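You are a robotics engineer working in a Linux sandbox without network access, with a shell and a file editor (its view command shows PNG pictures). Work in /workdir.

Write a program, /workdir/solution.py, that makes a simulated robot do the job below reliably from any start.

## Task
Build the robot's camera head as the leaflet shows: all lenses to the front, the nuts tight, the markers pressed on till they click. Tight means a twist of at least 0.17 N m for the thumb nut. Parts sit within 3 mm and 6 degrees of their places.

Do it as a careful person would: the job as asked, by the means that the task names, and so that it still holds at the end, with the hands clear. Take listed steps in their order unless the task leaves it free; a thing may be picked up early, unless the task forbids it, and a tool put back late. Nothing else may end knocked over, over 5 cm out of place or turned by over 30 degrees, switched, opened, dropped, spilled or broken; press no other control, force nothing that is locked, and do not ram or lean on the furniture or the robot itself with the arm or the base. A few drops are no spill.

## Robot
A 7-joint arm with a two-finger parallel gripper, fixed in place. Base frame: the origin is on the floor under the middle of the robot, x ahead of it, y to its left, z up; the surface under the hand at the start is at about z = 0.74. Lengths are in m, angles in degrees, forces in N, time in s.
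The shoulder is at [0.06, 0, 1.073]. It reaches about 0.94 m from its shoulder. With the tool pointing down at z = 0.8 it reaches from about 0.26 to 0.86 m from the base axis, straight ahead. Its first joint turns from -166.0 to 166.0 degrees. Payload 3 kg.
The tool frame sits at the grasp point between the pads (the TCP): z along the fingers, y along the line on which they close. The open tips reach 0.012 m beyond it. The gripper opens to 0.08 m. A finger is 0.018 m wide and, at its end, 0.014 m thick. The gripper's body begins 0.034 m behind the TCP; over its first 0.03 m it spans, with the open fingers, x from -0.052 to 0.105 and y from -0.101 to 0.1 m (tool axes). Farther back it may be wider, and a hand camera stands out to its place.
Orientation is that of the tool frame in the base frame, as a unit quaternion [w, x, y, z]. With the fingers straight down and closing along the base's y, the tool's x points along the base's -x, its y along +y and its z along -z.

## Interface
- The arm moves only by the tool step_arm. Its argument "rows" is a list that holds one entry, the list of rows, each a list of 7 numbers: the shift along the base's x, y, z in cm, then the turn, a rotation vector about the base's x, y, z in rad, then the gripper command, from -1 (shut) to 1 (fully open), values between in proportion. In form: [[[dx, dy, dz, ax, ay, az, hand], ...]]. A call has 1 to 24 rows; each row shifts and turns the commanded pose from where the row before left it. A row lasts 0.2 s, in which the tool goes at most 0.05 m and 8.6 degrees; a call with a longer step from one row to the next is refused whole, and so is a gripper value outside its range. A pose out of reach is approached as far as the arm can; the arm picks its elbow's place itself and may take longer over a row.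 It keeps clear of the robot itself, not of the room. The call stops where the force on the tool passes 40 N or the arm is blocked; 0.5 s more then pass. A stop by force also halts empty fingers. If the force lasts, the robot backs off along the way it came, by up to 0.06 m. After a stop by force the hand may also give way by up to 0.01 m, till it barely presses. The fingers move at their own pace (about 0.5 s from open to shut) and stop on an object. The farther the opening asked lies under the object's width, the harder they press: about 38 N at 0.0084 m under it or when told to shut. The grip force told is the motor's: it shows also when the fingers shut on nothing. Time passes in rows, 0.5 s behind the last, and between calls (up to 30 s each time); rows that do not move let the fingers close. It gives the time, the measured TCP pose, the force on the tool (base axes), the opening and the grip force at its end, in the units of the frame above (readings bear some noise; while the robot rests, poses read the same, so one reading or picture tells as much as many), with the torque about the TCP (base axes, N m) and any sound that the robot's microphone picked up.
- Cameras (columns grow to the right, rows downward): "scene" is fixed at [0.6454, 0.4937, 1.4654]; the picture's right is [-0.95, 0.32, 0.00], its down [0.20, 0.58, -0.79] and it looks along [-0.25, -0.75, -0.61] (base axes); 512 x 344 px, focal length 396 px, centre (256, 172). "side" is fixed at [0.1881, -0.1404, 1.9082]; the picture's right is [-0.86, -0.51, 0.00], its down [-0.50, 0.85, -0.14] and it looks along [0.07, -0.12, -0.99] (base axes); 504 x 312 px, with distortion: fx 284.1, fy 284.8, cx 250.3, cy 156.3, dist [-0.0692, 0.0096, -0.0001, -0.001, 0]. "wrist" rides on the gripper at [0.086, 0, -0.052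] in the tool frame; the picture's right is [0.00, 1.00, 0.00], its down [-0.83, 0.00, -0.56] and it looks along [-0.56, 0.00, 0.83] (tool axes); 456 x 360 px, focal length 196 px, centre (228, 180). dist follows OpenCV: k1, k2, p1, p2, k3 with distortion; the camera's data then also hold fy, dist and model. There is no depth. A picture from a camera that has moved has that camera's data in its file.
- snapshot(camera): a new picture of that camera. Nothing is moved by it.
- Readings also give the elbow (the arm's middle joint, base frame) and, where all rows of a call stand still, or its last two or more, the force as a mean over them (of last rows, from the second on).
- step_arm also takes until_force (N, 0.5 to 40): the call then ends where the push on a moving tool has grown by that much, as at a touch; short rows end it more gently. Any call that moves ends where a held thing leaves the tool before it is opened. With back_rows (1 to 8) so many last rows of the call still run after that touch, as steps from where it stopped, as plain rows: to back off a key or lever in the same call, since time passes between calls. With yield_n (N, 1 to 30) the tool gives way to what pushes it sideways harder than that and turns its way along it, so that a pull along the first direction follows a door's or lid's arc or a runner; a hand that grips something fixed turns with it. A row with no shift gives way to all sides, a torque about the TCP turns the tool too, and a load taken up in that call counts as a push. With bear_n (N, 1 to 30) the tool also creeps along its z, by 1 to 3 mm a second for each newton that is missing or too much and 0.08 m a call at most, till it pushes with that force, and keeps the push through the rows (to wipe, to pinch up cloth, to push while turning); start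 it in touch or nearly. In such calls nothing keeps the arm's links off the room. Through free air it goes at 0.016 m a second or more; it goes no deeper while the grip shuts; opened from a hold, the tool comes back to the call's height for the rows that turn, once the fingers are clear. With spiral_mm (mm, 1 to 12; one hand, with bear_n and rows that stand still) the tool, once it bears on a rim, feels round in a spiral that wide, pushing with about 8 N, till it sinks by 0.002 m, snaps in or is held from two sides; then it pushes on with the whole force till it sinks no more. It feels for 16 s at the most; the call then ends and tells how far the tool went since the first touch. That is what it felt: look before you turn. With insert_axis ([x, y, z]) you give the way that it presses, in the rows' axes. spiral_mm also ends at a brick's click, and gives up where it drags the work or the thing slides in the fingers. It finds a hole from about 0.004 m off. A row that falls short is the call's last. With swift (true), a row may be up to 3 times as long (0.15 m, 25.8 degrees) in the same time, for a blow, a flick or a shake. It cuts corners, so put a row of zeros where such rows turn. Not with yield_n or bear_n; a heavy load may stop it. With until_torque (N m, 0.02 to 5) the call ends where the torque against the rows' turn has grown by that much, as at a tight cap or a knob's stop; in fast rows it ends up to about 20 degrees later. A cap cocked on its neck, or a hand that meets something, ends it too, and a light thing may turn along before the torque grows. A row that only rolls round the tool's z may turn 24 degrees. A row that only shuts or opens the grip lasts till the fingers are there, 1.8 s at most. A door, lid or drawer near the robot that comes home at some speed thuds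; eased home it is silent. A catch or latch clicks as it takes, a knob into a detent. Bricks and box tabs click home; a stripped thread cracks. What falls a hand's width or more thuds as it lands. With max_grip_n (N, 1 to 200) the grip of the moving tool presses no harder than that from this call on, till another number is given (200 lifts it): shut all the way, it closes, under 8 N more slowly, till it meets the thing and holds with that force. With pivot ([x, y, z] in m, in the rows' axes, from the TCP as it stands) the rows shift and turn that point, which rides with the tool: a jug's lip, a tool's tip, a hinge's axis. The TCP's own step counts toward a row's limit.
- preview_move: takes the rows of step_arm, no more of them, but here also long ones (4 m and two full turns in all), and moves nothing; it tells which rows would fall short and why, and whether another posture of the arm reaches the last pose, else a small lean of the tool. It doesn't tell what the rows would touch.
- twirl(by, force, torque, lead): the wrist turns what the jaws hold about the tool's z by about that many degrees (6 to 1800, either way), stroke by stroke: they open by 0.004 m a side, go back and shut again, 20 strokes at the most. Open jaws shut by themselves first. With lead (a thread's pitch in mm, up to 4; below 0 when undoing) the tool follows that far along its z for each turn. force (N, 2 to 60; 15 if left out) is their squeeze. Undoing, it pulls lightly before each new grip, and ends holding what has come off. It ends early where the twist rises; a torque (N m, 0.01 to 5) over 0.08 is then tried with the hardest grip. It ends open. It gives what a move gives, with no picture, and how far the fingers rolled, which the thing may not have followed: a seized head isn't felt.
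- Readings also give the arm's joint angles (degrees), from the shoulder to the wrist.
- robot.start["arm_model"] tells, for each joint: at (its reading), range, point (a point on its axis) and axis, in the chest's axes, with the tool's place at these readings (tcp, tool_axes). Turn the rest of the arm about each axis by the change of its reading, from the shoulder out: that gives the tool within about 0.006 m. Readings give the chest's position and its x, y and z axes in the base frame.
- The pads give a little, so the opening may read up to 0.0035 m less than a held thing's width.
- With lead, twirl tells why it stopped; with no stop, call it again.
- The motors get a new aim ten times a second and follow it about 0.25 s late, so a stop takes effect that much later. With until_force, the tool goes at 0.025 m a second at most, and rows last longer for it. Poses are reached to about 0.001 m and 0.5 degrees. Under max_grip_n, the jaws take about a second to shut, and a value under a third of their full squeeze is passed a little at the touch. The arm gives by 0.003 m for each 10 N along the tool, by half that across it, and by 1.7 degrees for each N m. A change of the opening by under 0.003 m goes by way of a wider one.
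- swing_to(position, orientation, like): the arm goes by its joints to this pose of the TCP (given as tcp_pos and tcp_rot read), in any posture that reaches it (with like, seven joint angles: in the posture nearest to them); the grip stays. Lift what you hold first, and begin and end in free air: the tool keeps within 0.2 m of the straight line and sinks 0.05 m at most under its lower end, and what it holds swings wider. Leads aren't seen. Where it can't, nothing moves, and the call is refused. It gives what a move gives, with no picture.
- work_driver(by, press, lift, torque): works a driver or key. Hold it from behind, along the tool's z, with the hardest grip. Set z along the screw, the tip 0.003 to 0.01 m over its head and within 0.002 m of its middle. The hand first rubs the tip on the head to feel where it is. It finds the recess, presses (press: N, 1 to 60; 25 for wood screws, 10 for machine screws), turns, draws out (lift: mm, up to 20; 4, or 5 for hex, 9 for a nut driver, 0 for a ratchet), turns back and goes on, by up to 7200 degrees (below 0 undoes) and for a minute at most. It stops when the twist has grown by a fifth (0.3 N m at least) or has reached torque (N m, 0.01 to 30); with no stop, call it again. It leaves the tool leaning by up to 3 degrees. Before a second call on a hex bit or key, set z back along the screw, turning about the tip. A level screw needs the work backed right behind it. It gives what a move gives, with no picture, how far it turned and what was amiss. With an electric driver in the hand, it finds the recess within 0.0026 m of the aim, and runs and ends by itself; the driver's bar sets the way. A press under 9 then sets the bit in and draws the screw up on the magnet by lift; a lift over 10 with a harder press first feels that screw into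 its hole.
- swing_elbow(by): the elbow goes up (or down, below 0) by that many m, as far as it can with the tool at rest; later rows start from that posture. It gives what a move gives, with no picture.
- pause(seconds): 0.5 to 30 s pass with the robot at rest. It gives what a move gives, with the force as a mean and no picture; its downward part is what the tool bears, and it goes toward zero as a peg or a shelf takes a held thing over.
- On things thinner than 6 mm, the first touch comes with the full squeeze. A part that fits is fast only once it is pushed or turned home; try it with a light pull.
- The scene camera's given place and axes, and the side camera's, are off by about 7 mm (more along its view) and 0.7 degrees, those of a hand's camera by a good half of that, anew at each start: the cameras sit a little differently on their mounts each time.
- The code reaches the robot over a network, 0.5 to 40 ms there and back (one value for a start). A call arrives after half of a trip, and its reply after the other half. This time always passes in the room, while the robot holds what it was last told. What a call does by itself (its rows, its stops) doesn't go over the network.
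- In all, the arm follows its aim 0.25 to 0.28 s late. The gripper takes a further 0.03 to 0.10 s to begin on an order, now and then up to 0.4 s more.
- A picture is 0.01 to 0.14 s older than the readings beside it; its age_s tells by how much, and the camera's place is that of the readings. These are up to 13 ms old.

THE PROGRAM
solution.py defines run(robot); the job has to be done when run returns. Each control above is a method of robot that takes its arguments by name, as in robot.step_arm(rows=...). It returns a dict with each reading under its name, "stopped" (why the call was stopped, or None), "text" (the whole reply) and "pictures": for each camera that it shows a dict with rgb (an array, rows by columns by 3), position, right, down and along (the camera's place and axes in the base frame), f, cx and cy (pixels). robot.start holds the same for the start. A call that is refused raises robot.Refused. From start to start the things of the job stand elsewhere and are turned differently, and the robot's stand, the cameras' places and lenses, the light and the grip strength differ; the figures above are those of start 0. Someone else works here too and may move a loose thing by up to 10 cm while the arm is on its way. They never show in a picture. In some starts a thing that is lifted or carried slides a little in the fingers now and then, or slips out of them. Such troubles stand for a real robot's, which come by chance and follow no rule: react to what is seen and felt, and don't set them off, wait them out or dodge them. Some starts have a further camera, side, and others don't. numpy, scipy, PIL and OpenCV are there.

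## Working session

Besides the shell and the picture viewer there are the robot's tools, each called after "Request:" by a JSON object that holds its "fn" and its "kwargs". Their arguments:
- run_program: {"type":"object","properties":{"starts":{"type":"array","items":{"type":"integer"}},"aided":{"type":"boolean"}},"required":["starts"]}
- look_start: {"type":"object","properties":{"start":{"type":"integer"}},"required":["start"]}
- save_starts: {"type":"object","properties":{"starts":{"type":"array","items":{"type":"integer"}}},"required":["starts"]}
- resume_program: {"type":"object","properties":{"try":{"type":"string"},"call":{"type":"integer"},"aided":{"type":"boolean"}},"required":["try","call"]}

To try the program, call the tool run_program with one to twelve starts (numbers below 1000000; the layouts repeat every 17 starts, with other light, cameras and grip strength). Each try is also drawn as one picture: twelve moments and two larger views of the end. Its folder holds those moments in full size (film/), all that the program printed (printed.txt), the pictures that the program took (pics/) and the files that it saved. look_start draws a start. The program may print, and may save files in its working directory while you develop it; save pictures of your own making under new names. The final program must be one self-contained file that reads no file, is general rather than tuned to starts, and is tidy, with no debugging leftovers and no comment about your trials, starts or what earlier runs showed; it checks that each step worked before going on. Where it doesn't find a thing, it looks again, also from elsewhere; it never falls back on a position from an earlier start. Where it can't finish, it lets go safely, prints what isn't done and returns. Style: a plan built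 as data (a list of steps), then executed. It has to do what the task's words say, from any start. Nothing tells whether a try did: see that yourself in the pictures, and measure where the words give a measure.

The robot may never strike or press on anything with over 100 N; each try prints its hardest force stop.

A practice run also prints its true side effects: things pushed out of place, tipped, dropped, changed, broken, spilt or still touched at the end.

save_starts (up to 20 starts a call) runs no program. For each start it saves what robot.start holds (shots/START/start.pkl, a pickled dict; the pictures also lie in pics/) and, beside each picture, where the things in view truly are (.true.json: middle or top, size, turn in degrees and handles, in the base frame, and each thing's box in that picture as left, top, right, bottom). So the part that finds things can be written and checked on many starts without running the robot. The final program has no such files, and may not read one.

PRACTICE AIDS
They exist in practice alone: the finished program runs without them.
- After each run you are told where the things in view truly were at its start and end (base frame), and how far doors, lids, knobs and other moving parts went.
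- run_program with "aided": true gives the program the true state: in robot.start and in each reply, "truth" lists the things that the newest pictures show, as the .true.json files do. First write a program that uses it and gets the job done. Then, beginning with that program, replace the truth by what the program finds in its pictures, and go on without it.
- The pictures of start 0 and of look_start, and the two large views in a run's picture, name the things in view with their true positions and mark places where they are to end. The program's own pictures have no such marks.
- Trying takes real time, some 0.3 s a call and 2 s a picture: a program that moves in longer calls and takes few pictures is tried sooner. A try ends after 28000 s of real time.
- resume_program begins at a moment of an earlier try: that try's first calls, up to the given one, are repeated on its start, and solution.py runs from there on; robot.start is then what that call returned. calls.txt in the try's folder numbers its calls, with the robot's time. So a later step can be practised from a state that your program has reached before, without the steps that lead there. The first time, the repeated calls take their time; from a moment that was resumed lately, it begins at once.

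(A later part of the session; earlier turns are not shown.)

```bash
cd /workdir && sed -n 1,330p src/h_job.py
```

```text
# ---------------------------------------------------------------- the work

SWEEPS = [((0.36, 0.62), 1.05), ((0.5, 0.3), 1.08), ((0.68, 0.42), 1.07)]
SUNK, CATCH = 2.4, 4.0
TIGHT = 0.215


class Worker:
    """Finds, takes and fits the parts."""

    def __init__(self, robot):
        self.arm = Arm(robot)
        self.bench = Bench(self.arm)
        self.bench.learn_table([View(robot.start["pictures"]["scene"])])
        self.sweeps, self.overviews, self.checked = itertools.cycle(SWEEPS), [], []
        self.held = self.pinch = None

    def done(self):
        """The names of the steps whose work still stands."""
        return self.checked + [name for thing in self.bench.things for name in thing.steps]

    # ---- getting about

    def boxes(self):
        """The hand and what it holds."""
        boxes = hand_boxes(max(self.arm.width, self.arm.opening))
        if self.held:
            corners = apply(self.held.local, self.held.kind.model.corners) / MM
            boxes = np.vstack([boxes, [np.c_[corners.min(0), corners.max(0)]]])
        return boxes

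    def glide(self, goal):
        """Goes straight to a pose near the work, feeling for anything in the way."""
        if not self.arm.move(goal, until_force=8):
            raise Mishap("the hand met something on its way")

    def travel(self, *goals):
        """Goes to the first pose to which it finds a way: straight if that is short and clear, else over everything."""
        arm, room, boxes = self.arm, self.bench.room(), self.boxes()
        for goal in goals:
            need = min(room.clearance(pose, boxes, 12.0) for pose in (arm.pose, goal)) - 2
            near = np.linalg.norm((goal - arm.pose)[:2, 3]) < 40 * MM and apart(goal, arm.pose)[1] < 12
            if near and passable(straight(arm.pose, goal, 10 * MM), boxes, room, need):
                break
            path = plan_way(arm.pose, goal, boxes, room, self.bench.tallest() + 16 * MM)
            if path is not None:
                self.cross(path, boxes, room)
                break
        else:
            self.bench.shunned += goals[:1]
            raise Mishap("there is no clear way")
        if max(apart(arm.pose, goal)) > 2:
            self.glide(goal)

    def cross(self, path, boxes, room):
        """Rises to a path of postures and follows it: in swings where these are clear too, else row by row."""
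        arm, top = self.arm, reached(path[0])
        if apart(arm.pose, top)[0] > 2 and not arm.move(top, 15 * MM):
            raise Mishap("the hand was stopped as it rose")
        for stretch in legs(path):
            way = swing_path(arm.joints, stretch[-1])
            if not (passable(map(reached, way), boxes, room, 9.0) and all(arm.swing(leg[-1]) for leg in legs(way))):
                arm.aim = arm.pose
                corners = itertools.pairwise([arm.pose, *map(reached, stretch)])
                if not arm.follow([pose for a, b in corners for pose in straight(a, b)]):
                    raise Mishap("the hand was stopped on its way")

    def stand_clear(self):
        bearing = np.clip(azimuth(self.arm.pose[:3, 3]), -90, 90)
        self.travel(*(tool_pose(polar(r, bearing, z), bearing) for r, z in ((0.42, 1.06), (0.36, 1.12), (0.5, 1.15))))

    def view_of(self, point, bearing, tilt, distance, screens=()):
        """Goes where the camera sees the point well and takes a picture."""
        self.travel(*itertools.islice(vantages(point, bearing, tilt, distance, self.boxes(), self.bench.room(), screens), 12))
        return self.bench.look()

    def sweep(self):
        """Pictures of the table from high arcs round the robot, other ones each time."""
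        arm, bench, views = self.arm, self.bench, []
        if arm.pose[2, 3] < 1.02:
            self.stand_clear()
        rings, z = next(self.sweeps)
        for ring in rings:
            inside = [a for a in range(-160, 161, 2) if bench.inside_table(polar(max(ring, 0.6), a, 0)) > 0.13] or [-30, 30]
            bearings = np.linspace(inside[0], inside[-1], 2 + (inside[-1] - inside[0]) // 22)
            here = azimuth(arm.pose[:3, 3])
            for bearing in bearings[::1 if abs(here - bearings[0]) < abs(here - bearings[-1]) else -1]:
                joints, strain = posture(tool_pose(polar(ring, bearing, z), bearing, -15))
                if strain < 4 and arm.swing(joints):
                    views.append(bench.look())
        bench.learn_table(views)
        return views

    # ---- getting to know the table

    def find_base(self, step):
        """Finds the base and uses it to learn the camera's exact place and the table's height."""
        bench, far = self.bench, self.sweep()
        bench.learn_colours(far)
        bench.things = []
        if bench.take_stock([LEAFLET, BASE], bench.balanced(far), 0.15):
            raise Mishap("the base or the leaflet is not to be seen")
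        base, = bench.all(BASE)
        near = [self.view_of(base.middle, azimuth(base.middle) + aside, tilt, 200)
                for aside, tilt in ((-60, 48), (0, -8), (60, 22), (120, 48), (180, 22), (240, -8))]
        if not (bench.calibrate(base, near, far) and bench.calibrate(base, near, far, self.feel_deck(base) - DECK * MM)):
            raise Mishap("the views of the base do not agree")
        bench.things, self.overviews = [base], bench.balanced(far + near)
        self.checked.append(step.name)

    def feel_deck(self, base):
        """The height of the base's deck, as the fingertips feel it."""
        arm = self.arm
        arm.grip(4)
        above = plumb(apply(base.pose, np.array([0, 25, DECK + TIPS + 8]) * MM), 4, self.bench.room())
        self.travel(above)
        missed = arm.follow([shifted(above, -z * MM * UP) for z in range(1, 17)], until_force=2)
        height = arm.pose[2, 3] - TIPS * MM
        arm.move(shifted(above, 20 * MM * UP))
        if missed:
            raise Mishap("the base is not where it seemed to be")
        return height

    def find_parts(self, step):
        """Takes stock of all that the plan needs. A further try has new views and also looks for parts that lie askew."""
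        bench, views, self.overviews = self.bench, self.overviews, []
        parts = [other.kind for other in PLAN if other.action == "fit" and other.kind is not TOP_PLATE]
        missing = bench.take_stock([LEAFLET, BASE, TRAY, PLATE_ON_STAND, *parts], views or self.sweep(), tumbled=not views)
        if missing:
            raise Mishap("not found: " + ", ".join(kind.name for kind in missing))
        both, = bench.all(PLATE_ON_STAND)
        bench.things.remove(both)
        bench.things += [Thing(STAND, both.pose), Thing(TOP_PLATE, both.pose @ at(z=RAILS))]
        self.checked.append(step.name)

    def examine(self, thing):
        """Looks at a part from its sides till it is clear how it lies and which side is its front."""
        bench, views = self.bench, []
        screens = [other for other in bench.present(thing) if other.kind.big and thing.tumbled]
        front = heading(spot_under(thing.kind, thing.pose)) + 90
        front += 180 * (abs(wrap(front - azimuth(thing.middle))) > 90)
        for aside in (-45, 45, 135, -135) if thing.tumbled else (0, 180, 90, -90):
            tilt = 40 if thing.tumbled or thing.kind is SENSOR else 15
            views.append(self.view_of(thing.middle, front + aside, tilt, 110 + 600 * thing.kind.model.radius, screens))
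            if not thing.tumbled and not bench.follow(thing, views[-1]):
                views = views[-1:]
            best, *others = bench.ways(thing, views, ASKEW if thing.tumbled else FLAT)
            thing.shift(best.pose)
            if len(views) > 2 * thing.tumbled and all(best.evidence > other.evidence + CLEAR_LEAD for other in others):
                break
        doubtful = thing.tumbled and (best.evidence < CLEAR_LEAD or bench.taken(thing.kind, best.pose, thing))
        thing.examined = best.quality > SURE and not doubtful
        thing.lost = not thing.examined
        if thing.lost:
            raise Mishap(f"the {thing.kind.name} can't be made out")
        if thing.tumbled:
            bench.review(views, thing)

    def surveys(self, thing):
        """Ever wider looks for a thing, each as views, their middle and their reach. One set looks under the base's deck."""
        bench = self.bench
        middle = np.r_[thing.middle[:2], bench.table]
        for half in (0.16, 0.3):
            yield [self.view_of(middle, azimuth(middle) + aside, 15, 150 + 700 * half) for aside in (-100, 0, 100)], middle, half
        for base, x in itertools.product(bench.all(BASE) * (not thing.kind.big), (-95, 95)):
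            nook, inward = apply(base.pose, np.array([x, 0, 0]) * MM), heading(base.pose) + 180 * (x > 0)
            yield [self.view_of(nook + 8 * MM * UP, inward + aside, 60, 150, [base]) for aside in (-70, 0, 70)], nook, 0.08
        yield self.sweep(), middle, 0.9

    def seek(self, thing):
        """Looks for a lost thing round the place where it was, then all over the table."""
        bench, last, refuted = self.bench, thing.pose, []
        for views, middle, half in self.surveys(thing):
            found = bench.strays(thing, views, middle, half) if thing.tumbled and half < 0.5 else []
            for sighting in sorted(found + bench.find(thing, views, middle, half), key=lambda way: -way.quality)[:4]:
                if sighting.quality > 0.6 * SURE and all(apart(sighting.pose, pose)[0] > 30 for pose in refuted):
                    thing.shift(sighting.pose)
                    thing.lost = False
                    with contextlib.suppress(Mishap):
                        return self.examine(thing)
                    thing.shift(last)
                    thing.lost = True
                    refuted.append(sighting.pose)
            thing.tumbled |= not thing.kind.big
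        raise Mishap(f"the {thing.kind.name} is nowhere to be seen")

    def seek_the_lost(self):
        for thing in self.bench.things * 2:
            if thing.lost:
                self.seek(thing)

    # ---- taking and setting down

    def choose(self, kind, seat):
        """The loose part of this kind that has fallen, or else the one that is easiest to bring to the seat."""
        def effort(thing):
            return -1 if thing.tumbled else plan_direct(kind, thing.pose, seat, self.bench.room(thing)).cost

        return min((thing for thing in self.bench.all(kind) if not thing.seated), key=effort)

    def make_out(self, thing):
        """Makes sure of how a part lies, where that is in doubt."""
        if not thing.examined and (thing.tumbled or len(thing.kind.lookalikes) > 1):
            self.examine(thing)
        self.seek_the_lost()

    def fetch(self, thing, seat, tilt):
        """Takes a part in a grasp that suits the seat. Returns the pose, of all like ones, in which it is to go there."""
        bench, kind = self.bench, thing.kind
        for _ in range(6):
            self.make_out(thing)
            route = plan_next(kind, thing.pose, seat @ tilt, bench.room(thing), bench.free_spots(thing))
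            if route.cost == np.inf:
                self.nudge(thing, seat)
                raise Mishap(f"there was no way to grip the {kind.name}")
            if self.pick(thing, route):
                if route.final:
                    return route.place.pose
                self.set_down(route.place.pose)
        raise Mishap(f"the {kind.name} does not come to lie as it should")

    def nudge(self, thing, seat):
        """Pushes a part into its seat if it is nearly there, else to where there is more room, else the base off it."""
        bench, kind = self.bench, thing.kind
        base, = bench.all(BASE)
        home = [(apply(seat, kind.body) - apply(thing.pose, kind.body)) * [1, 1, 0]] * within(kind, thing.pose, seat, 10, 20)
        thing.come_loose(thing.pose)
        if not (self.push(thing, home, 5) or self.push(thing, bench.free_shifts(thing), 5)):
            self.push(base, bench.shifts_off(base, thing), 28, 8)

    def push(self, thing, shifts, force, tries=1):
        """Gives the thing one of the shifts with the fingertips, using no more than this force. Tells whether there was a way."""
        arm, bench, whole = self.arm, self.bench, self.bench.whole(thing)
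        cost, start, end = plan_push(whole, shifts, bench.room(*whole))
        if cost < np.inf:
            arm.grip(SHUT)
            self.travel(shifted(start, HOVER * MM * UP))
            bench.shunned.append(start)
            self.glide(start)
            for _ in range(tries):
                if arm.move(end, MM, until_force=force):
                    break
            arm.move(shifted(arm.pose, -4 * MM * unit((end - start)[:3, 3])))
            thing.shift(shifted(thing.pose, (arm.pose - start)[:3, 3] * [1, 1, 0]))
            arm.move(shifted(arm.pose, HOVER * MM * UP), 6 * MM)
            if thing.kind.big:
                bench.follow(thing, self.view_of(thing.middle, azimuth(thing.middle), 15, 220))
        return cost < np.inf

    def pick(self, thing, route):
        """Grips and lifts the thing, unless a last look shows that something has moved."""
        arm, bench = self.arm, self.bench
        thing.put(route.pick.pose)
        grasp, line = inverse(thing.pose) @ route.pick.tool, way_out(thing.pose)
        arm.opening = route.pick.opening
        self.travel(shifted(route.pick.tool, HOVER * MM * line))
        if abs(arm.width - arm.opening) > 2:
            arm.grip(arm.opening)
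        view = bench.look()
        try:
            if not bench.follow(thing, view) or bench.notice(view, thing):
                return False
            thing.examined, tool = False, thing.pose @ grasp
            self.glide(shifted(tool, 25 * MM * line))
            self.glide(tool)
            arm.grip(0)
            if not route.grasp.width - 5 < arm.width < (route.grasp.width + 3 if route.final else route.pick.opening - 4):
                raise Mishap(f"the fingers missed the {thing.kind.name}")
        except Mishap:
            bench.shunned.append(thing.pose @ grasp)
            if not thing.lost:
                thing.come_loose(thing.pose)
            raise
        view = bench.look()
        guesses = [thing.pose] + [arm.pose @ inverse(route.grasp.tool)] * (not route.final)
        seen = max((bench.match(thing.kind, guess, [view], thing) for guess in guesses), key=lambda way: way.quality)
        thing.put(seen.pose if seen.quality > SURE else guesses[-1], arm)
        self.held, self.pinch = thing, route.grasp.middle
        arm.move(shifted(arm.pose, HOVER * MM * line), 10 * MM)
        return True

    def check_hold(self, view):
        """Finds out whether the held part has slid down between the pads or swung on them. Tells whether it has stayed put."""
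        thing, closing = self.held, self.arm.pose[:3, 1]
        level = unit(np.cross(closing, UP))
        pivot = frame(apply(thing.pose, self.pinch), np.c_[level, closing, np.cross(level, closing)])
        swivels = thing.kind in (SHORT_MARKER, LONG_MARKER)

        def seen(slide, free):
            guess = pivot @ slide @ inverse(pivot) @ thing.pose
            return self.bench.match(thing.kind, guess, [view], thing, free, pivot=pivot)

        still, best = seen(np.eye(4), slack()), seen(np.eye(4), slack(0, 0, 5, 8 * swivels, 8))
        if best.quality < GOOD:
            swings = [turn(axis, angle) for axis in ("xy" if swivels else "y") for angle in (0, -10, 10, -22, 22)]
            slid = max((seen(at(z=-drop) @ swing, slack(1, 0, 5, 8 * swivels, 8)) for drop in (0, 5, 10) for swing in swings),
                       key=lambda way: way.quality)
            best = slid if slid.quality > best.quality + 0.15 else best
        if best.quality < SURE / 2:
            raise Mishap(f"the {thing.kind.name} has slid far in the fingers")
        if best.quality < still.quality + 0.2 or np.less(apart(best.pose, thing.pose), (2.2, 7)).all():
            return True
        thing.put(best.pose, self.arm)
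        return False

    def lower(self, goal, force, beyond=3.0):
        """Lowers the held part till it bears on something. Tells how many mm it stays above the goal."""
        tool = goal @ inverse(self.held.local)
        heights = np.arange(self.arm.pose[2, 3] - tool[2, 3] - 2.2 * MM, -beyond * MM, -2.2 * MM)
        self.arm.aim = self.arm.pose
        self.arm.follow([shifted(tool, z * UP) for z in [*heights, -beyond * MM]], until_force=force)
        return self.short_of(goal)

    def short_of(self, goal):
        return (self.held.pose - goal)[2, 3] / MM

    def let_go(self, pose, host=None):
        """Opens the fingers and draws them back from the part, which is then taken to have this pose."""
        thing, self.held = self.held, None
        line = way_out(thing.pose)
        thing.put(pose, host)
        self.arm.grip(self.arm.width + 1 + RELEASE)
        self.arm.move(shifted(self.arm.aim, HOVER * MM * line), 6 * MM)

    def set_down(self, goal, anyhow=False):
        """Puts the held part on the table, or if need be on whatever it meets there."""
        kind, tool = self.held.kind, goal @ inverse(self.held.local)
        self.travel(shifted(tool, 30 * MM * UP))
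```

```bash
cd /workdir && sed -n 330,600p src/h_job.py
```

```text
        self.travel(shifted(tool, 30 * MM * UP))
        with contextlib.suppress(Mishap):
            self.check_hold(self.bench.look())
        goal = on_floor(kind, tool @ self.held.local, self.bench.table)
        if self.lower(goal, 3) > 12 and not anyhow:
            self.bench.shunned.append(tool)
            raise Mishap(f"something lies where the {kind.name} was to be put down")
        self.let_go(settled(kind, goal, self.bench.table))

    def put_aside(self):
        """Puts the held part on a free spot as it is, to be taken anew."""
        thing, room = self.held, self.bench.room()
        for spot, yaw in itertools.product(self.bench.free_spots(thing), (0, 180, 90, -90)):
            turned = turn("z", azimuth(spot) + yaw - heading(self.arm.pose)) @ frame(rotation=thing.pose[:3, :3])
            goal = on_floor(thing.kind, shifted(turned, spot), self.bench.table)
            tool = shifted(goal @ inverse(thing.local), 10 * MM * UP)
            if posture(tool)[1] + crowding(tool, UP, self.arm.width + RELEASE, room) < np.inf:
                self.set_down(goal, anyhow=True)
                return thing.come_loose(thing.pose)
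        raise Mishap(f"there is no place to put the {thing.kind.name} down")

    # ---- the ways to fit a part

    def set_in(self, goal):
        for sunk in (SUNK / 2, SUNK):
            if self.lower(goal, 4) < sunk:
                return True
            self.arm.bear(8, spiral_mm=4)
        return self.short_of(goal) < SUNK

    def tip_in(self, goal):
        """Stands the part on its front edge and draws that up to the rim, so that the back can sink in."""
        if not self.set_in(goal):
            return False
        arm, forward = self.arm, unit(-goal[:3, 1] * [1, 1, 0])
        arm.move(shifted(arm.pose, 1.8 * MM * UP))
        missed = arm.follow([shifted(arm.aim, k * 0.5 * MM * forward) for k in range(1, 18)], until_force=2)
        return not missed and self.lower(shifted(self.held.pose, -self.short_of(goal) * MM * UP), 4) < SUNK

    def slip_on(self, goal):
        """Slides the part down its pin with little force. With no click, a look tells whether it is on the pin."""
        arm = self.arm
        arm.clicked = False
        if self.lower(goal, 3) > CATCH:
            arm.bear(5, spiral_mm=3)
        if not arm.clicked:
            self.check_hold(self.bench.look())
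        return arm.clicked or apart(self.held.pose, goal)[0] < CATCH

    def line_up(self, step, host, seat):
        """Brings the held part just over its seat on the host."""
        def entry():
            return shifted(host.pose @ seat, (step.entry + 4) * MM * UP) @ inverse(self.held.local)

        for _ in range(4):
            self.travel(shifted(entry(), 20 * MM * way_out(host.pose @ seat)) @ at(y=step.aside))
            view = self.bench.look()
            if not self.check_hold(view):
                tool = host.pose @ seat @ inverse(self.held.local)
                if posture(tool)[1] + crowding(tool, UP, self.arm.width, self.bench.room()) == np.inf:
                    raise Mishap(f"the {step.kind.name} has slid too far in the fingers")
            elif self.bench.follow(host, view):
                break
        if step.aside:
            self.arm.move(shifted(entry(), 20 * MM * UP))
        self.glide(entry())

    def install(self, thing, step, host):
        seat = inverse(host.pose) @ self.fetch(thing, host.pose @ step.seat, step.tilt)
        for _ in range(3):
            self.line_up(step, host, seat)
            if getattr(self, step.way)(host.pose @ seat):
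                return self.let_go(host.pose @ seat @ inverse(step.tilt), host.root)
            self.arm.move(shifted(self.arm.pose, (step.entry + 5) * MM * UP), 5 * MM)
        raise Mishap(f"the {step.kind.name} would not go in")

    def withstands(self, nut):
        """Grips the nut hard and turns it slowly. Tells whether it bears the twist that makes it tight."""
        arm, opening = self.arm, self.arm.width
        try:
            arm.grip(0)
            if abs(arm.width - nut.kind.grips[0].width) > 4:
                raise Mishap("the thumb nut is not on its stud")
        except Mishap:
            nut.come_loose(nut.pose, lost=True)
            raise
        twists = [0.0]
        while len(twists) <= 20 and np.mean(twists[-2:]) < TIGHT and arm.follow([arm.aim @ turn("z", 2.5)]):
            twists.append(arm.reply["torque"][2])
        arm.grip(opening)
        return np.mean(twists[-2:]) >= TIGHT

    def misplaced(self, things, host):
        """Looks at fitted parts from three sides. Returns those that are not in their places, and how they seem to lie."""
        bench, middle = self.bench, np.mean([thing.middle for thing in things], axis=0)
        distance = 190 if len(things) > 1 else 110 + 600 * things[0].kind.model.radius
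        views = [self.view_of(middle, heading(host.pose) + 90 + aside, 40, distance) for aside in (-45, 45, 180)]
        bench.follow(host, views[-1])
        host.shift(bench.match(host.kind, host.pose, views, host).pose)
        seen = {thing: bench.ways(thing, views, ASKEW)[0] for thing in things}
        return {thing: best.pose for thing, best in seen.items()
                if best.quality < SURE or not within(thing.kind, best.pose, thing.pose, 2.4, 5.5)}

    def check_seat(self, thing, host):
        """Takes a close look at a fitted part. If it is not in its place, it counts as loose again."""
        for pose in self.misplaced([thing], host).values():
            thing.come_loose(pose)
            raise Mishap(f"the {thing.kind.name} does not sit in its place")

    # ---- the steps of the plan

    def fit(self, step):
        bench = self.bench
        host, = bench.all(step.host)
        thing = self.choose(step.kind, host.pose @ step.seat @ step.tilt)
        self.make_out(thing)
        if step.way != "slip_on" and within(thing.kind, thing.pose, host.pose @ step.seat, 2, 4):
            thing.put(host.pose @ step.seat, host.root)
        else:
            self.install(thing, step, host)
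        thing.steps, thing.tumbled = [step.name], False
        view = bench.look()
        bench.follow(host, view)
        seen = bench.match(thing.kind, thing.pose, [view], thing)
        if seen.quality < 0.45 or not within(thing.kind, seen.pose, thing.pose, 1.6, 3):
            self.check_seat(thing, host)

    def fitted(self, step):
        """The part that sits in the step's seat, and its host."""
        host, = self.bench.all(step.host)
        return min(self.bench.all(step.kind), key=lambda thing: apart(thing.pose, host.pose @ step.seat)[0]), host

    def press(self, step):
        """Presses a marker home with the fingertips, unless it has clicked already."""
        arm, bench = self.arm, self.bench
        marker, host = self.fitted(step)

        def crown():
            return apply(marker.pose, (marker.kind.model.corners[:, 2].max() + TIPS * MM) * UP)

        if not arm.clicked:
            arm.grip(SHUT)
            self.travel(shifted(plumb(crown(), arm.opening, bench.room(marker)), 25 * MM * UP))
            bench.follow(host, bench.look())
            self.glide(frame(crown() + 8 * MM * UP, arm.pose[:3, :3]))
            if not arm.move(shifted(arm.pose, -11 * MM * UP), 1.5 * MM, until_force=2):
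                for force in (10, 18, 26):
                    if not arm.clicked:
                        arm.bear(force)
            arm.move(shifted(arm.pose, HOVER * MM * UP), 6 * MM)
        if not arm.clicked:
            marker.come_loose(marker.pose)
            raise Mishap(f"the {marker.kind.name} does not click")
        marker.steps.append(step.name)

    def tighten(self, step):
        """Runs a nut down its stud till it withstands the twist."""
        arm, bench = self.arm, self.bench
        nut, host = self.fitted(step)

        def grasp():
            return tool_pose(apply(host.pose @ step.seat, (8.5 + TIPS) * MM * UP), heading(arm.pose @ DOWN))

        arm.opening = 34
        self.travel(shifted(plumb(grasp()[:3, 3], arm.opening, bench.room(nut)), 25 * MM * UP))
        bench.follow(host, bench.look())
        self.glide(grasp())
        for turns in range(2, 18, 2):
            stopped = arm.call("twirl", by=720, force=15, torque=1.2 * TIGHT, lead=1.0)["stopped"]
            arm.opening = arm.width
            self.glide(grasp() @ turn("z", min(0, 20 - arm.joints[6])))
            if tight := (stopped or turns >= THREAD) and self.withstands(nut):
                break
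        arm.move(shifted(arm.pose, HOVER * MM * UP), 6 * MM)
        if not tight:
            raise Mishap("the thumb nut does not get tight")
        nut.put(host.pose @ step.seat, host.root)
        nut.steps.append(step.name)

    def inspect(self, step):
        host, = self.bench.all(step.host)
        for thing in self.misplaced([thing for kind in step.kind for thing in self.bench.all(kind)], host):
            self.check_seat(thing, host)
        self.checked.append(step.name)

    def withdraw(self, step):
        self.stand_clear()
        self.checked.append(step.name)

    # ---- after a mishap

    def free_hand(self):
        """Backs off and leaves the hand empty."""
        arm, thing = self.arm, self.held
        if thing and arm.empty:
            self.held = None
            thing.come_loose(on_floor(thing.kind, thing.pose, self.bench.table), lost=True)
        if arm.opening == 0 and not self.held:
            arm.grip(arm.width + 1 + RELEASE)
        if arm.pose[2, 3] < self.bench.tallest() + 30 * MM:
            arm.move(shifted(arm.pose, 25 * MM * UP), 5 * MM, until_force=20)
        if self.held:
            self.put_aside()

    def recover(self):
        self.free_hand()
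        self.seek_the_lost()


# ---------------------------------------------------------------- the plan

Step = namedtuple("Step", "name action kind host seat entry way tilt aside",
                  defaults=(None, None, None, 0.0, "set_in", np.eye(4), 0))
RIM, PIN, THREAD = 4.7, 10.0, 6.0
PATIENCE = 9
CORNERS = list(zip(("front left", "back left", "front right", "back right"), STUDS))
MARKERS = [("left", SHORT_MARKER, -18), ("right", SHORT_MARKER, 54), ("left", LONG_MARKER, -54), ("right", LONG_MARKER, 18)]
STUD_END = STUD_TOP - DECK - SPACER_HEIGHT
PLAN = [
    Step("find the base", "find_base"),
    Step("find the parts", "find_parts"),
    Step("left blue camera", "fit", BLUE_CAMERA, BASE, at(-62, -16, DECK), RIM),
    Step("orange camera", "fit", ORANGE_CAMERA, BASE, at(0, -16, DECK), RIM),
    Step("right blue camera", "fit", BLUE_CAMERA, BASE, at(62, -16, DECK), RIM),
    Step("circuit board", "fit", BOARD, BASE, at(0, 28, DECK), PIN),
    *[Step(f"{name} spacer", "fit", SPACER, BASE, at(x, y, DECK), STUD_TOP - DECK) for name, (x, y) in CORNERS],
    Step("check the lower deck", "inspect", (BLUE_CAMERA, ORANGE_CAMERA, BOARD, SPACER), BASE),
    Step("top plate", "fit", TOP_PLATE, BASE, at(z=DECK + SPACER_HEIGHT), STUD_END, aside=70),
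    *[step for name, (x, y) in CORNERS for step in (
        Step(f"{name} thumb nut", "fit", NUT, TOP_PLATE, at(x, y, PLATE + THREAD), STUD_END - PLATE - THREAD),
        Step(f"tighten the {name} thumb nut", "tighten", NUT, TOP_PLATE, at(x, y, PLATE)))],
    *[step for name, kind, x in MARKERS for step in (
        Step(f"{name} {kind.name}", "fit", kind, TOP_PLATE, at(x, 18, PLATE), PIN, "slip_on"),
        Step(f"press the {name} {kind.name} home", "press", kind, TOP_PLATE, at(x, 18, PLATE)))],
    # The sensor goes in tipped forward on its front edge, so that the hand passes the long markers.
    Step("depth sensor", "fit", SENSOR, TOP_PLATE, at(0, -11, PLATE), RIM, "tip_in", at(y=-8) @ turn("x", 26) @ at(y=12)),
    Step("left lamp", "fit", LAMP, TOP_PLATE, at(-84, 0, PLATE), RIM),
    Step("right lamp", "fit", LAMP, TOP_PLATE, at(84, 0, PLATE), RIM),
    Step("check the upper deck", "inspect", (SHORT_MARKER, LONG_MARKER, SENSOR, LAMP), TOP_PLATE),
    Step("take the hand away", "withdraw"),
]


def run(robot):
    worker, setbacks, troubled = Worker(robot), Counter(), False

    def open_steps():
        return [step for step in PLAN if step.name not in worker.done()]

    while open_steps() and max(setbacks.values(), default=0) < PATIENCE:
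        step = open_steps()[0]
        try:
            if troubled:
                worker.recover()
            getattr(worker, step.action)(step)
            troubled = False
            print("done:", step.name)
        except Exception as mishap:
            troubled = True
            setbacks[step.name] += 1
            print(f"setback at {step.name}: {mishap}")
    if open_steps():
        for last_act in (worker.free_hand, worker.free_hand, worker.stand_clear):
                last_act()
        print("NOT DONE:", ", ".join(step.name for step in open_steps()))
```

```bash
cd /workdir && cat src/f_bench.py
```

```text
# ---------------------------------------------------------------- room for the hand

class Thing:
    """One thing on the table. It rides with its host, be that another thing or the arm."""

    def __init__(self, kind, pose, tumbled=False):
        self.kind, self.steps, self.tumbled = kind, [], tumbled
        self.lost = self.examined = False
        self.put(pose)

    def put(self, pose, host=None):
        self.host, self.local = host, rigid(pose if host is None else inverse(host.pose) @ pose)

    @property
    def pose(self):
        return self.local if self.host is None else self.host.pose @ self.local

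    @property
    def middle(self):
        return apply(self.pose, self.kind.model.middle)

    @property
    def seated(self):
        return isinstance(self.host, Thing)

    @property
    def root(self):
        return self.host if self.seated else self

    def shift(self, pose):
        """Takes the thing to be at this pose, and moves the whole that it is part of along."""
        self.root.put(pose @ inverse(self.pose) @ self.root.pose)

    def come_loose(self, pose, lost=False):
        """It may lie in any way now, about at this pose, and whatever was done with it is undone."""
        self.put(pose)
        self.steps, self.lost, self.tumbled, self.examined = [], lost, True, False


@functools.lru_cache(maxsize=256)
def hand_boxes(opening):
    """The hand as boxes in tool axes: a range in mm along x, y and z for each."""
    half = opening / 2
    slices = [(9, 0, 15.5, (3, 12)), (9, 0, 17, (-6, 3)), (10, 0, 20, (-13, -6)), (10, 1, 23, (-20, -13)),
              (10.5, 2, 26, (-34, -20))]
    fingers = [((-x, x), (s * (half + inner), s * (half + outer))[::s], z)
               for x, inner, outer, z in slices for s in (-1, 1)]
    return np.array(fingers + [((-21, 21), (-102, 102), (-60, -34)), ((-32, 32), (-102, 102), (-110, -60)),
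                               ((-52, -21), (-35, 35), (-85, -46)), ((21, 107), (-20, 20), (-85, -46)),
                               ((-95, 95), (-95, 95), (-270, -110))])


def hang(tool, boxes):
    """How far the boxes reach down below the grasp point."""
    return -MM * (boxes * tool[2, :3, None]).min(2).sum(1).min()


def distances(points, boxes):
    """The distance of each point from each box."""
    return np.sqrt((np.maximum(np.abs(points[:, None] - boxes.mean(2)) - np.ptp(boxes, axis=2) / 2, 0) ** 2).sum(2))


class Room:
    """The table and the things on it, as the hand has to keep clear of them. It shuns poses at which it has failed."""

    CELL = 16.0

    def __init__(self, skins, table, shunned=()):
        self.points, self.table, self.shunned, self.stances = np.vstack(skins), table, shunned, {}
        cells, self.cell_of = np.unique((self.points / MM / self.CELL).round(), axis=0, return_inverse=True)
        self.cells = cells * self.CELL * MM

    def headroom(self, tool, boxes):
        return (tool[2, 3] - hang(tool, boxes) - self.table) / MM

    def gap(self, tool, boxes, enough=12.0):
        """The least distance in mm, up to enough, between the boxes that ride with the tool and the things."""
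        back, margin = inverse(tool), enough + 0.87 * self.CELL
        cells = apply(back, self.cells) / MM
        close = ((boxes.min((0, 2)) - margin < cells) & (cells < boxes.max((0, 2)) + margin)).all(1)
        near = distances(cells[close], boxes) < margin
        close[close] = near.any(1)
        if not close.any():
            return enough
        return min(enough, distances(apply(back, self.points[close[self.cell_of]]) / MM, boxes[near.any(0)]).min())

    def clearance(self, tool, boxes, enough):
        """The same, the table included."""
        return min(self.gap(tool, boxes, enough), self.headroom(tool, boxes))


# ---------------------------------------------------------------- the ways in which a part can lie

def on_floor(kind, pose, floor=0.0):
    return shifted(pose, (floor - apply(pose, kind.model.corners)[:, 2].min()) * UP)


def tipped(kind, pose, axis, degrees):
    """The part tipped about a level axis, still on the floor."""
    return on_floor(kind, twist(np.r_[0, 0, 0, np.radians(degrees) * axis]) @ pose)


def middle_height(kind, pose):
    return apply(pose, kind.model.middle)[2]


def tip_between(kind, a, b):
    """By how many degrees the part is tipped from one pose to the other."""
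    ups = (a @ kind.turns)[:, 2, :3]
    return np.degrees(np.arccos(np.clip((ups @ b[2, :3]).max(), -1, 1)))


@functools.cache
def rests(kind):
    """The poses in which a thing lies still on a floor, its body over the origin, the upright one first."""
    found, axes = [np.eye(4)], np.eye(3)[:1 if kind.round else 2]
    tips = [("x", 90), ("x", 180), ("x", -90), ("y", 90), ("y", -90)] if kind.grips else []
    for tip in tips:
        pose = on_floor(kind, turn(*tip))
        for step in [2] * 45 + [0.5] * 4:
            pose = min([pose] + [tipped(kind, pose, axis, s * step) for axis in axes for s in (-1, 1)],
                       key=lambda other: middle_height(kind, other))
        firm = all(middle_height(kind, tipped(kind, pose, axis, s * 8)) > middle_height(kind, pose) for axis in axes for s in (-1, 1))
        if firm and all(tip_between(kind, pose, other) > 20 for other in found):
            found.append(shifted(pose, -apply(pose, kind.body) * [1, 1, 0]))
    return found


def rest_of(kind, pose):
    return int(np.argmin([tip_between(kind, rest, pose) for rest in rests(kind)]))


def spot_under(kind, pose):
    """The level frame on which the part, in its nearest rest, comes nearest to this pose."""
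    rest = rests(kind)[rest_of(kind, pose)]
    same = max(pose @ kind.turns, key=lambda same: same[2, :3] @ rest[2, :3])
    return frame(apply(pose, kind.body)) @ turn("z", heading(same @ inverse(rest)))


def settled(kind, pose, floor):
    """The pose into which the part sinks when it is let go on a floor."""
    return on_floor(kind, spot_under(kind, pose) @ rests(kind)[rest_of(kind, pose)], floor)


# ---------------------------------------------------------------- planning grasps and ways

Grasp = namedtuple("Grasp", "tool middle width cost")
Stance = namedtuple("Stance", "cost pose tool opening")
Route = namedtuple("Route", "cost grasp pick place final")
Push = namedtuple("Push", "cost start end")
NO_STANCE, NO_ROUTE, NO_PUSH = Stance(np.inf, None, None, None), Route(np.inf, None, None, None, False), Push(np.inf, None, None)
HOVER, TIPS, RELEASE, MARGINS = 35.0, 12.0, 5.0, (14, 7)
STEEPEST, DETOUR = 70.0, 8.0
# To merely move a part, the hand may stand askew to its faces: (leaning aside, turned about the vertical).
SQUARE = ((0, 0),)
SKEWS = SQUARE + tuple((s * side, s * yaw) for side, yaw in ((6, 0), (12, 0), (0, 15), (0, 30), (0, 45)) for s in (-1, 1))


def cheapest(options):
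    return min(options, key=lambda option: option.cost)


@functools.cache
def grasps(kind):
    """Every way to hold a part: the tool's pose in the part's own axes."""
    found, part = [], Room([kind.skin], -1.0)
    angles = [*range(-24, 25, 6), *range(30, 331, 10)]
    for grip in kind.grips:
        axis, first = {"x": (np.eye(3)[0], -UP), "y": (np.eye(3)[1], -UP), "z": (UP, np.eye(3)[0])}[grip.axis]
        sides = (1,) if grip.axis != "z" and len(kind.turns) > 1 else (1, -1)
        for (rank, (x, z)), side, angle in itertools.product(enumerate(grip.spots), sides, angles):
            axes = frame(np.array(grip.middle) * MM, np.c_[np.cross(side * axis, first), side * axis, first])
            tool = axes @ turn("y", angle) @ at(-x, 0, -z)
            if part.gap(tool, hand_boxes(grip.width + 6), 3.0) > 2:
                found.append(Grasp(tool, axes[:3, 3], grip.width, grip.cost + 1.5 * min(rank, 2) + abs(x)))
    return found


def lean_of(tool):
    return np.degrees(np.arccos(np.clip(-tool[..., 2, 2], -1, 1)))


def footings(kind, grasp):
    """The rests in which the grasp can leave the part on a floor, tipped no more than it takes: (tip, pose) for each."""
    found, boxes = {}, hand_boxes(grasp.width + 14)
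    for (number, rest), tip in itertools.product(enumerate(rests(kind)), (0, 6, -6, 12, -12, 18, -18, 24, -24)):
        tools = rest @ kind.turns @ grasp.tool
        best = (lean_of(tools) + 500 * np.abs(tools[:, 2, 1])).argmin()
        pose, axis = rest @ kind.turns[best], tools[best, :3, 1]
        if number not in found and abs(axis[2]) < 0.1 and lean_of(tools[best]) < STEEPEST + abs(tip):
            tool = tipped(kind, pose, axis, tip) @ grasp.tool
            heights = [middle_height(kind, tipped(kind, pose, axis, share * tip)) for share in (0, 0.5, 1, 1.5, 1.6)]
            if tool[2, 3] - hang(tool, boxes) > 1.2 * MM and (np.diff(heights) >= 0).all():
                found[number] = abs(tip), tipped(kind, pose, axis, tip)
    return found


@functools.cache
def turning_chart(kind):
    """The footings of all grasps, and for each rest how often the part must be turned over to stand upright."""
    chart = [footings(kind, grasp) for grasp in grasps(kind)]
    turns = [0] + [np.inf] * (len(rests(kind)) - 1)
    for found in chart * 3:
        for number, (tip, _) in found.items():
            if tip == 0:
                turns[number] = min(turns[number], 1 + min(turns[other] for other in found))
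    return chart, turns


def lean_cost(degrees):
    return degrees / 5 + (degrees / 25) ** 2


def roll_cost(tool):
    """Grows as the last joint nears the ends of its range."""
    return (wrap(azimuth(tool[:3, 3]) - heading(tool) - 135) / 120) ** 4


def way_out(pose):
    """The line along which the hand comes to and leaves a part that has this pose."""
    axis = pose[:3, np.abs(pose[2, :3]).argmax()]
    return axis * np.sign(axis[2]) if abs(axis[2]) > 0.9 else UP


def crowding(tool, line, opening, room):
    """How tight it is for the hand along a line to this pose: infinite where there is no room."""
    boxes = hand_boxes(opening)
    gap = min(12.0, 2.5 * room.headroom(tool, boxes) - 1.5)
    for back in (0, 10, 22, HOVER):
        gap = gap if gap < 1 else room.gap(shifted(tool, back * MM * line), boxes, gap)
    if gap < 1:
        return np.inf
    failures = [pose for pose in room.shunned if np.linalg.norm((pose - tool)[:2, 3]) < 8 * MM and apart(tool, pose)[1] < 20]
    return 30 / gap - 2.5 + 30 * len(failures)


def breadth(kind, pose, grasp, tool):
    """How wide in mm the part is for fingers that come at it askew."""
    offsets = (apply(pose, kind.skin) - apply(pose, grasp.middle)) / MM
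    return round(2 * np.abs(offsets[np.abs(offsets @ np.cross(UP, tool[:3, 1])) < 18] @ tool[:3, 1]).max())


def best_stance(kind, pose, grasp, room, margins, skews=SQUARE):
    """The best of the like ways to have the part at this pose in that grasp."""
    key = pose.tobytes(), id(grasp), margins, skews
    if key in room.stances:
        return room.stances[key]
    options, best = [], NO_STANCE
    for same, (side, yaw) in itertools.product(pose @ kind.turns, skews):
        tool = same @ grasp.tool
        if abs(tool[2, 1]) < 0.45 and lean_of(tool) < STEEPEST:
            middle = apply(same, grasp.middle)
            tool = shifted(turn("z", yaw) @ shifted(tool, -middle), middle) @ turn("x", side)
            options.append((lean_cost(lean_of(tool)) + abs(side) + abs(yaw) / 3 + roll_cost(tool), same, tool, yaw))
    for least, same, tool, yaw in sorted(options, key=lambda option: option[0]):
        if least + 2.5 >= best.cost:
            break
        strain, line = posture(tool)[1], way_out(same)
        if strain < np.inf and posture(shifted(tool, (HOVER + 15) * MM * line))[1] < np.inf:
            width = breadth(kind, same, grasp, tool) if yaw else grasp.width
            for rank, margin in enumerate(margins):
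                if least + strain + rank + 1 < best.cost and width + margin <= FULL_OPENING:
                    cost = least + strain + rank + crowding(tool, line, width + margin, room)
                    best = cheapest([best, Stance(cost, same, tool, width + margin)])
    room.stances[key] = best
    return best


def plumb(point, opening, room):
    """The best pose of the hand with its fingers straight down and its grasp point here."""
    tools = [tool_pose(point, yaw) for yaw in range(0, 360, 15)]
    return min(tools, key=lambda tool: posture(tool)[1] + roll_cost(tool) + crowding(tool, UP, opening, room))


def plan_route(kind, pose, options, room, skews=SQUARE):
    """The best way to take a part from its pose, given options of (grasp, goal, cost)."""
    ranked, best = [], NO_ROUTE
    for grasp, goal, extra in options:
        leans = [lean_of(end @ kind.turns @ grasp.tool).min() for end in (pose, goal)]
        if max(leans) < STEEPEST:
            ranked.append((extra + grasp.cost + sum(map(lean_cost, leans)), extra + grasp.cost, grasp, goal))
    for least, cost, grasp, goal in sorted(ranked, key=lambda option: option[0]):
        if least + 4 >= best.cost:
            break
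        pick = best_stance(kind, pose, grasp, room, MARGINS, skews)
        if cost + pick.cost < best.cost:
            place = best_stance(kind, goal, grasp, room, (RELEASE,))
            best = cheapest([best, Route(cost + pick.cost + place.cost, grasp, pick, place, False)])
    return best


def turning_options(kind, number, spots):
    """The options to take a part from this rest and leave it at one of the spots on a better side."""
    chart, turns = turning_chart(kind)
    for grasp, found in zip(grasps(kind), chart):
        better = [(tip, pose, turns[other]) for other, (tip, pose) in found.items() if turns[other] < turns[number]]
        if number in found and found[number][0] <= 6:
            for (tip, pose, left), (rank, spot), yaw in itertools.product(better, enumerate(spots), range(0, 360, 45)):
                goal = shifted(turn("z", azimuth(spot) + yaw - heading(pose @ grasp.tool)) @ pose, spot)
                yield grasp, goal, tip / 3 + rank / 2 + DETOUR * left


def plan_direct(kind, pose, seat, room):
    return plan_route(kind, pose, [(grasp, seat, 0) for grasp in grasps(kind)], room)._replace(final=True)


def plan_next(kind, pose, seat, room, spots):
    """The next route for a part: into its seat or over onto a better side.

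    Where it lies awkwardly for that, it is first put on a free spot, turned as suits best."""
    number = rest_of(kind, pose)
    turnings = list(turning_options(kind, number, spots))

    def onward(start):
        return plan_route(kind, start, turnings, room) if number else plan_direct(kind, start, seat, room)

    best = onward(pose)
    if best.cost < np.inf and best.pick.cost < 1.5 * DETOUR + lean_cost(min(lean_of(best.pick.tool), 50 if number else 30)):
        return best
    yaws, skews = ([0], SQUARE) if kind.round and abs(pose[2, 2]) > 0.7 else (range(0, 360, 30), SKEWS)
    if all(best_stance(kind, pose, grasp, room, MARGINS, skews).cost == np.inf for grasp in grasps(kind)):
        return NO_ROUTE
    for tried, spot in enumerate(spots):
        if tried < 2 or best.cost == np.inf:
            goals = [shifted(turn("z", azimuth(spot) + yaw) @ rests(kind)[number], spot) for yaw in yaws]
            costs = [DETOUR + onward(goal).cost for goal in goals]
            options = [(grasp, goal, cost) for goal, cost in zip(goals, costs) if cost < best.cost for grasp in grasps(kind)]
            best = cheapest([best, plan_route(kind, pose, options, room, skews)])
    return best


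def plan_push(things, shifts, room):
    """The best way to give a thing, and those that ride on it, one of the shifts with shut fingertips."""
    skins, boxes, best = [apply(thing.pose, thing.kind.skin) for thing in things], hand_boxes(SHUT), NO_PUSH
    part, whole, middle = Room(skins[:1], -1.0), Room(skins, -1.0), apply(things[0].pose, things[0].kind.body)
    level = max(middle[2] - 6 * MM, part.points[:, 2].min() + 2.5 * MM)
    manners = itertools.product((0, -20, 20, -40), (0, -7, 7), range(0, 360, 45))
    for (rank, shift), (lean, aside, yaw) in itertools.product(enumerate(shifts), manners):
        way, cost = unit(shift), 4 * rank + lean_cost(lean) + abs(aside) / 3 + yaw % 90 / 15
        if cost < best.cost:
            tool = tool_pose(middle + aside * MM * np.cross(UP, way), np.degrees(np.arctan2(way[1], way[0])) + yaw, lean)
            start = shifted(tool, -TIPS * MM * tool[:3, 2])
            start[2, 3] = level + hang(tool, boxes[:2])
            while (gap := part.gap(start, boxes[:2], 3.0)) < 3:
                start = shifted(start, (gap - 4) * MM * way)
            line = [start, *straight(start, shifted(start, shift + 5 * MM * way), 12 * MM)]
            if passable(line, boxes, room, 1.0):
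                cost += roll_cost(start) + crowding(start, UP, SHUT, whole) / 4
                cost += max(posture(pose)[1] + crowding(pose, UP, SHUT, room) for pose in line)
                best = cheapest([best, Push(cost, start, line[-1])])
    return best


def raised(pose, z, boxes, room):
    """The pose lifted to a height and drawn towards the middle of the arm's reach, as far as that gives ease or room."""
    r, bearing, z = radius(pose[:3, 3]), azimuth(pose[:3, 3]), max(z, pose[2, 3])
    places = np.linspace((r, bearing), (0.55, np.clip(bearing, -90, 90)), 11)
    options = [frame(polar(*place, z), pose[:3, :3]) for place in places]
    return min(options, key=lambda higher: posture(higher)[1] + apart(higher, options[0])[0] / 80
               + 3 * (not passable([higher], boxes, room, 14.0)))


def swing_path(first, last):
    """Joint angles in small steps from one posture to another."""
    return np.linspace(first, last, 2 + int(np.abs(last - first) @ [0.5, 0.5, 0.3, 0.3, 0.2, 0.2, 0.15]))


def legs(path):
    """The path in pieces so short that the robot swings through each on the direct way."""
    return np.array_split(path, 1 + int(np.abs(path[-1] - path[0])[[0, 2]].max() / 60))


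def passable(poses, boxes, room, need):
    return all(room.clearance(pose, boxes, need + 1) >= need for pose in poses)


def plan_way(start, goal, boxes, room, tallest):
    """The lowest clear way between two poses, as the joint angles to swing through once the hand has risen; or None."""
    lowest = tallest + max(hang(start, boxes), hang(goal, boxes))
    for wanted, z in itertools.product((8.0, 3.0), lowest + np.array([0, 25, 50, 75, 100, 130, 160, 200, 250, 300, 360]) * MM):
        leaving, coming = (min(room.clearance(pose, boxes, 10.0) - 2, wanted) for pose in (start, goal))
        top, over = raised(start, z, boxes, room), raised(goal, z, boxes, room)
        (first, _), (last, _) = posture(top), posture(over)
        if first is not None and last is not None and passable(straight(start, top), boxes, room, leaving) \
                and passable(straight(goal, over), boxes, room, coming):
            path = swing_path(first, last)
            if passable(map(reached, path), boxes, room, 14.0):
                return path
    return None


def hides(thing, point, eye):
    """Whether the thing stands between the point and the eye."""
    run, _ = thing.kind.model.cast(apply(inverse(thing.pose), eye), unit(point - eye)[None] @ thing.pose[:3, :3])
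    return run[0] < np.linalg.norm(point - eye)


def vantages(point, bearing, tilt, distance, boxes, room, screens):
    """Poses from which the hand's camera sees the point past the screens about along this bearing and tilt, the best first."""
    options = []
    for aside, lean, off_axis, far in itertools.product(range(-180, 180, 20), range(-30, 31, 15), (8, 22, 36), (1, 1.4, 2, 3)):
        sight = turn("y", -off_axis)[:3, 2]
        tool = tool_pose(point, bearing + aside, lean) @ at(*-(EYE + far * distance * sight))
        cost = abs(aside) / 15 + abs(lean + off_axis - tilt) / 5 + abs(lean) / 15 + abs(off_axis - 22) / 14
        cost += 15 * any(hides(screen, point, apply(tool, EYE * MM)) for screen in screens)
        options.append((cost + 6 * (far - 1) + roll_cost(tool), tool))
    return (tool for _, tool in sorted(options, key=lambda option: option[0])
            if posture(tool)[1] < 4 and passable([tool], boxes, room, 22.0))
```

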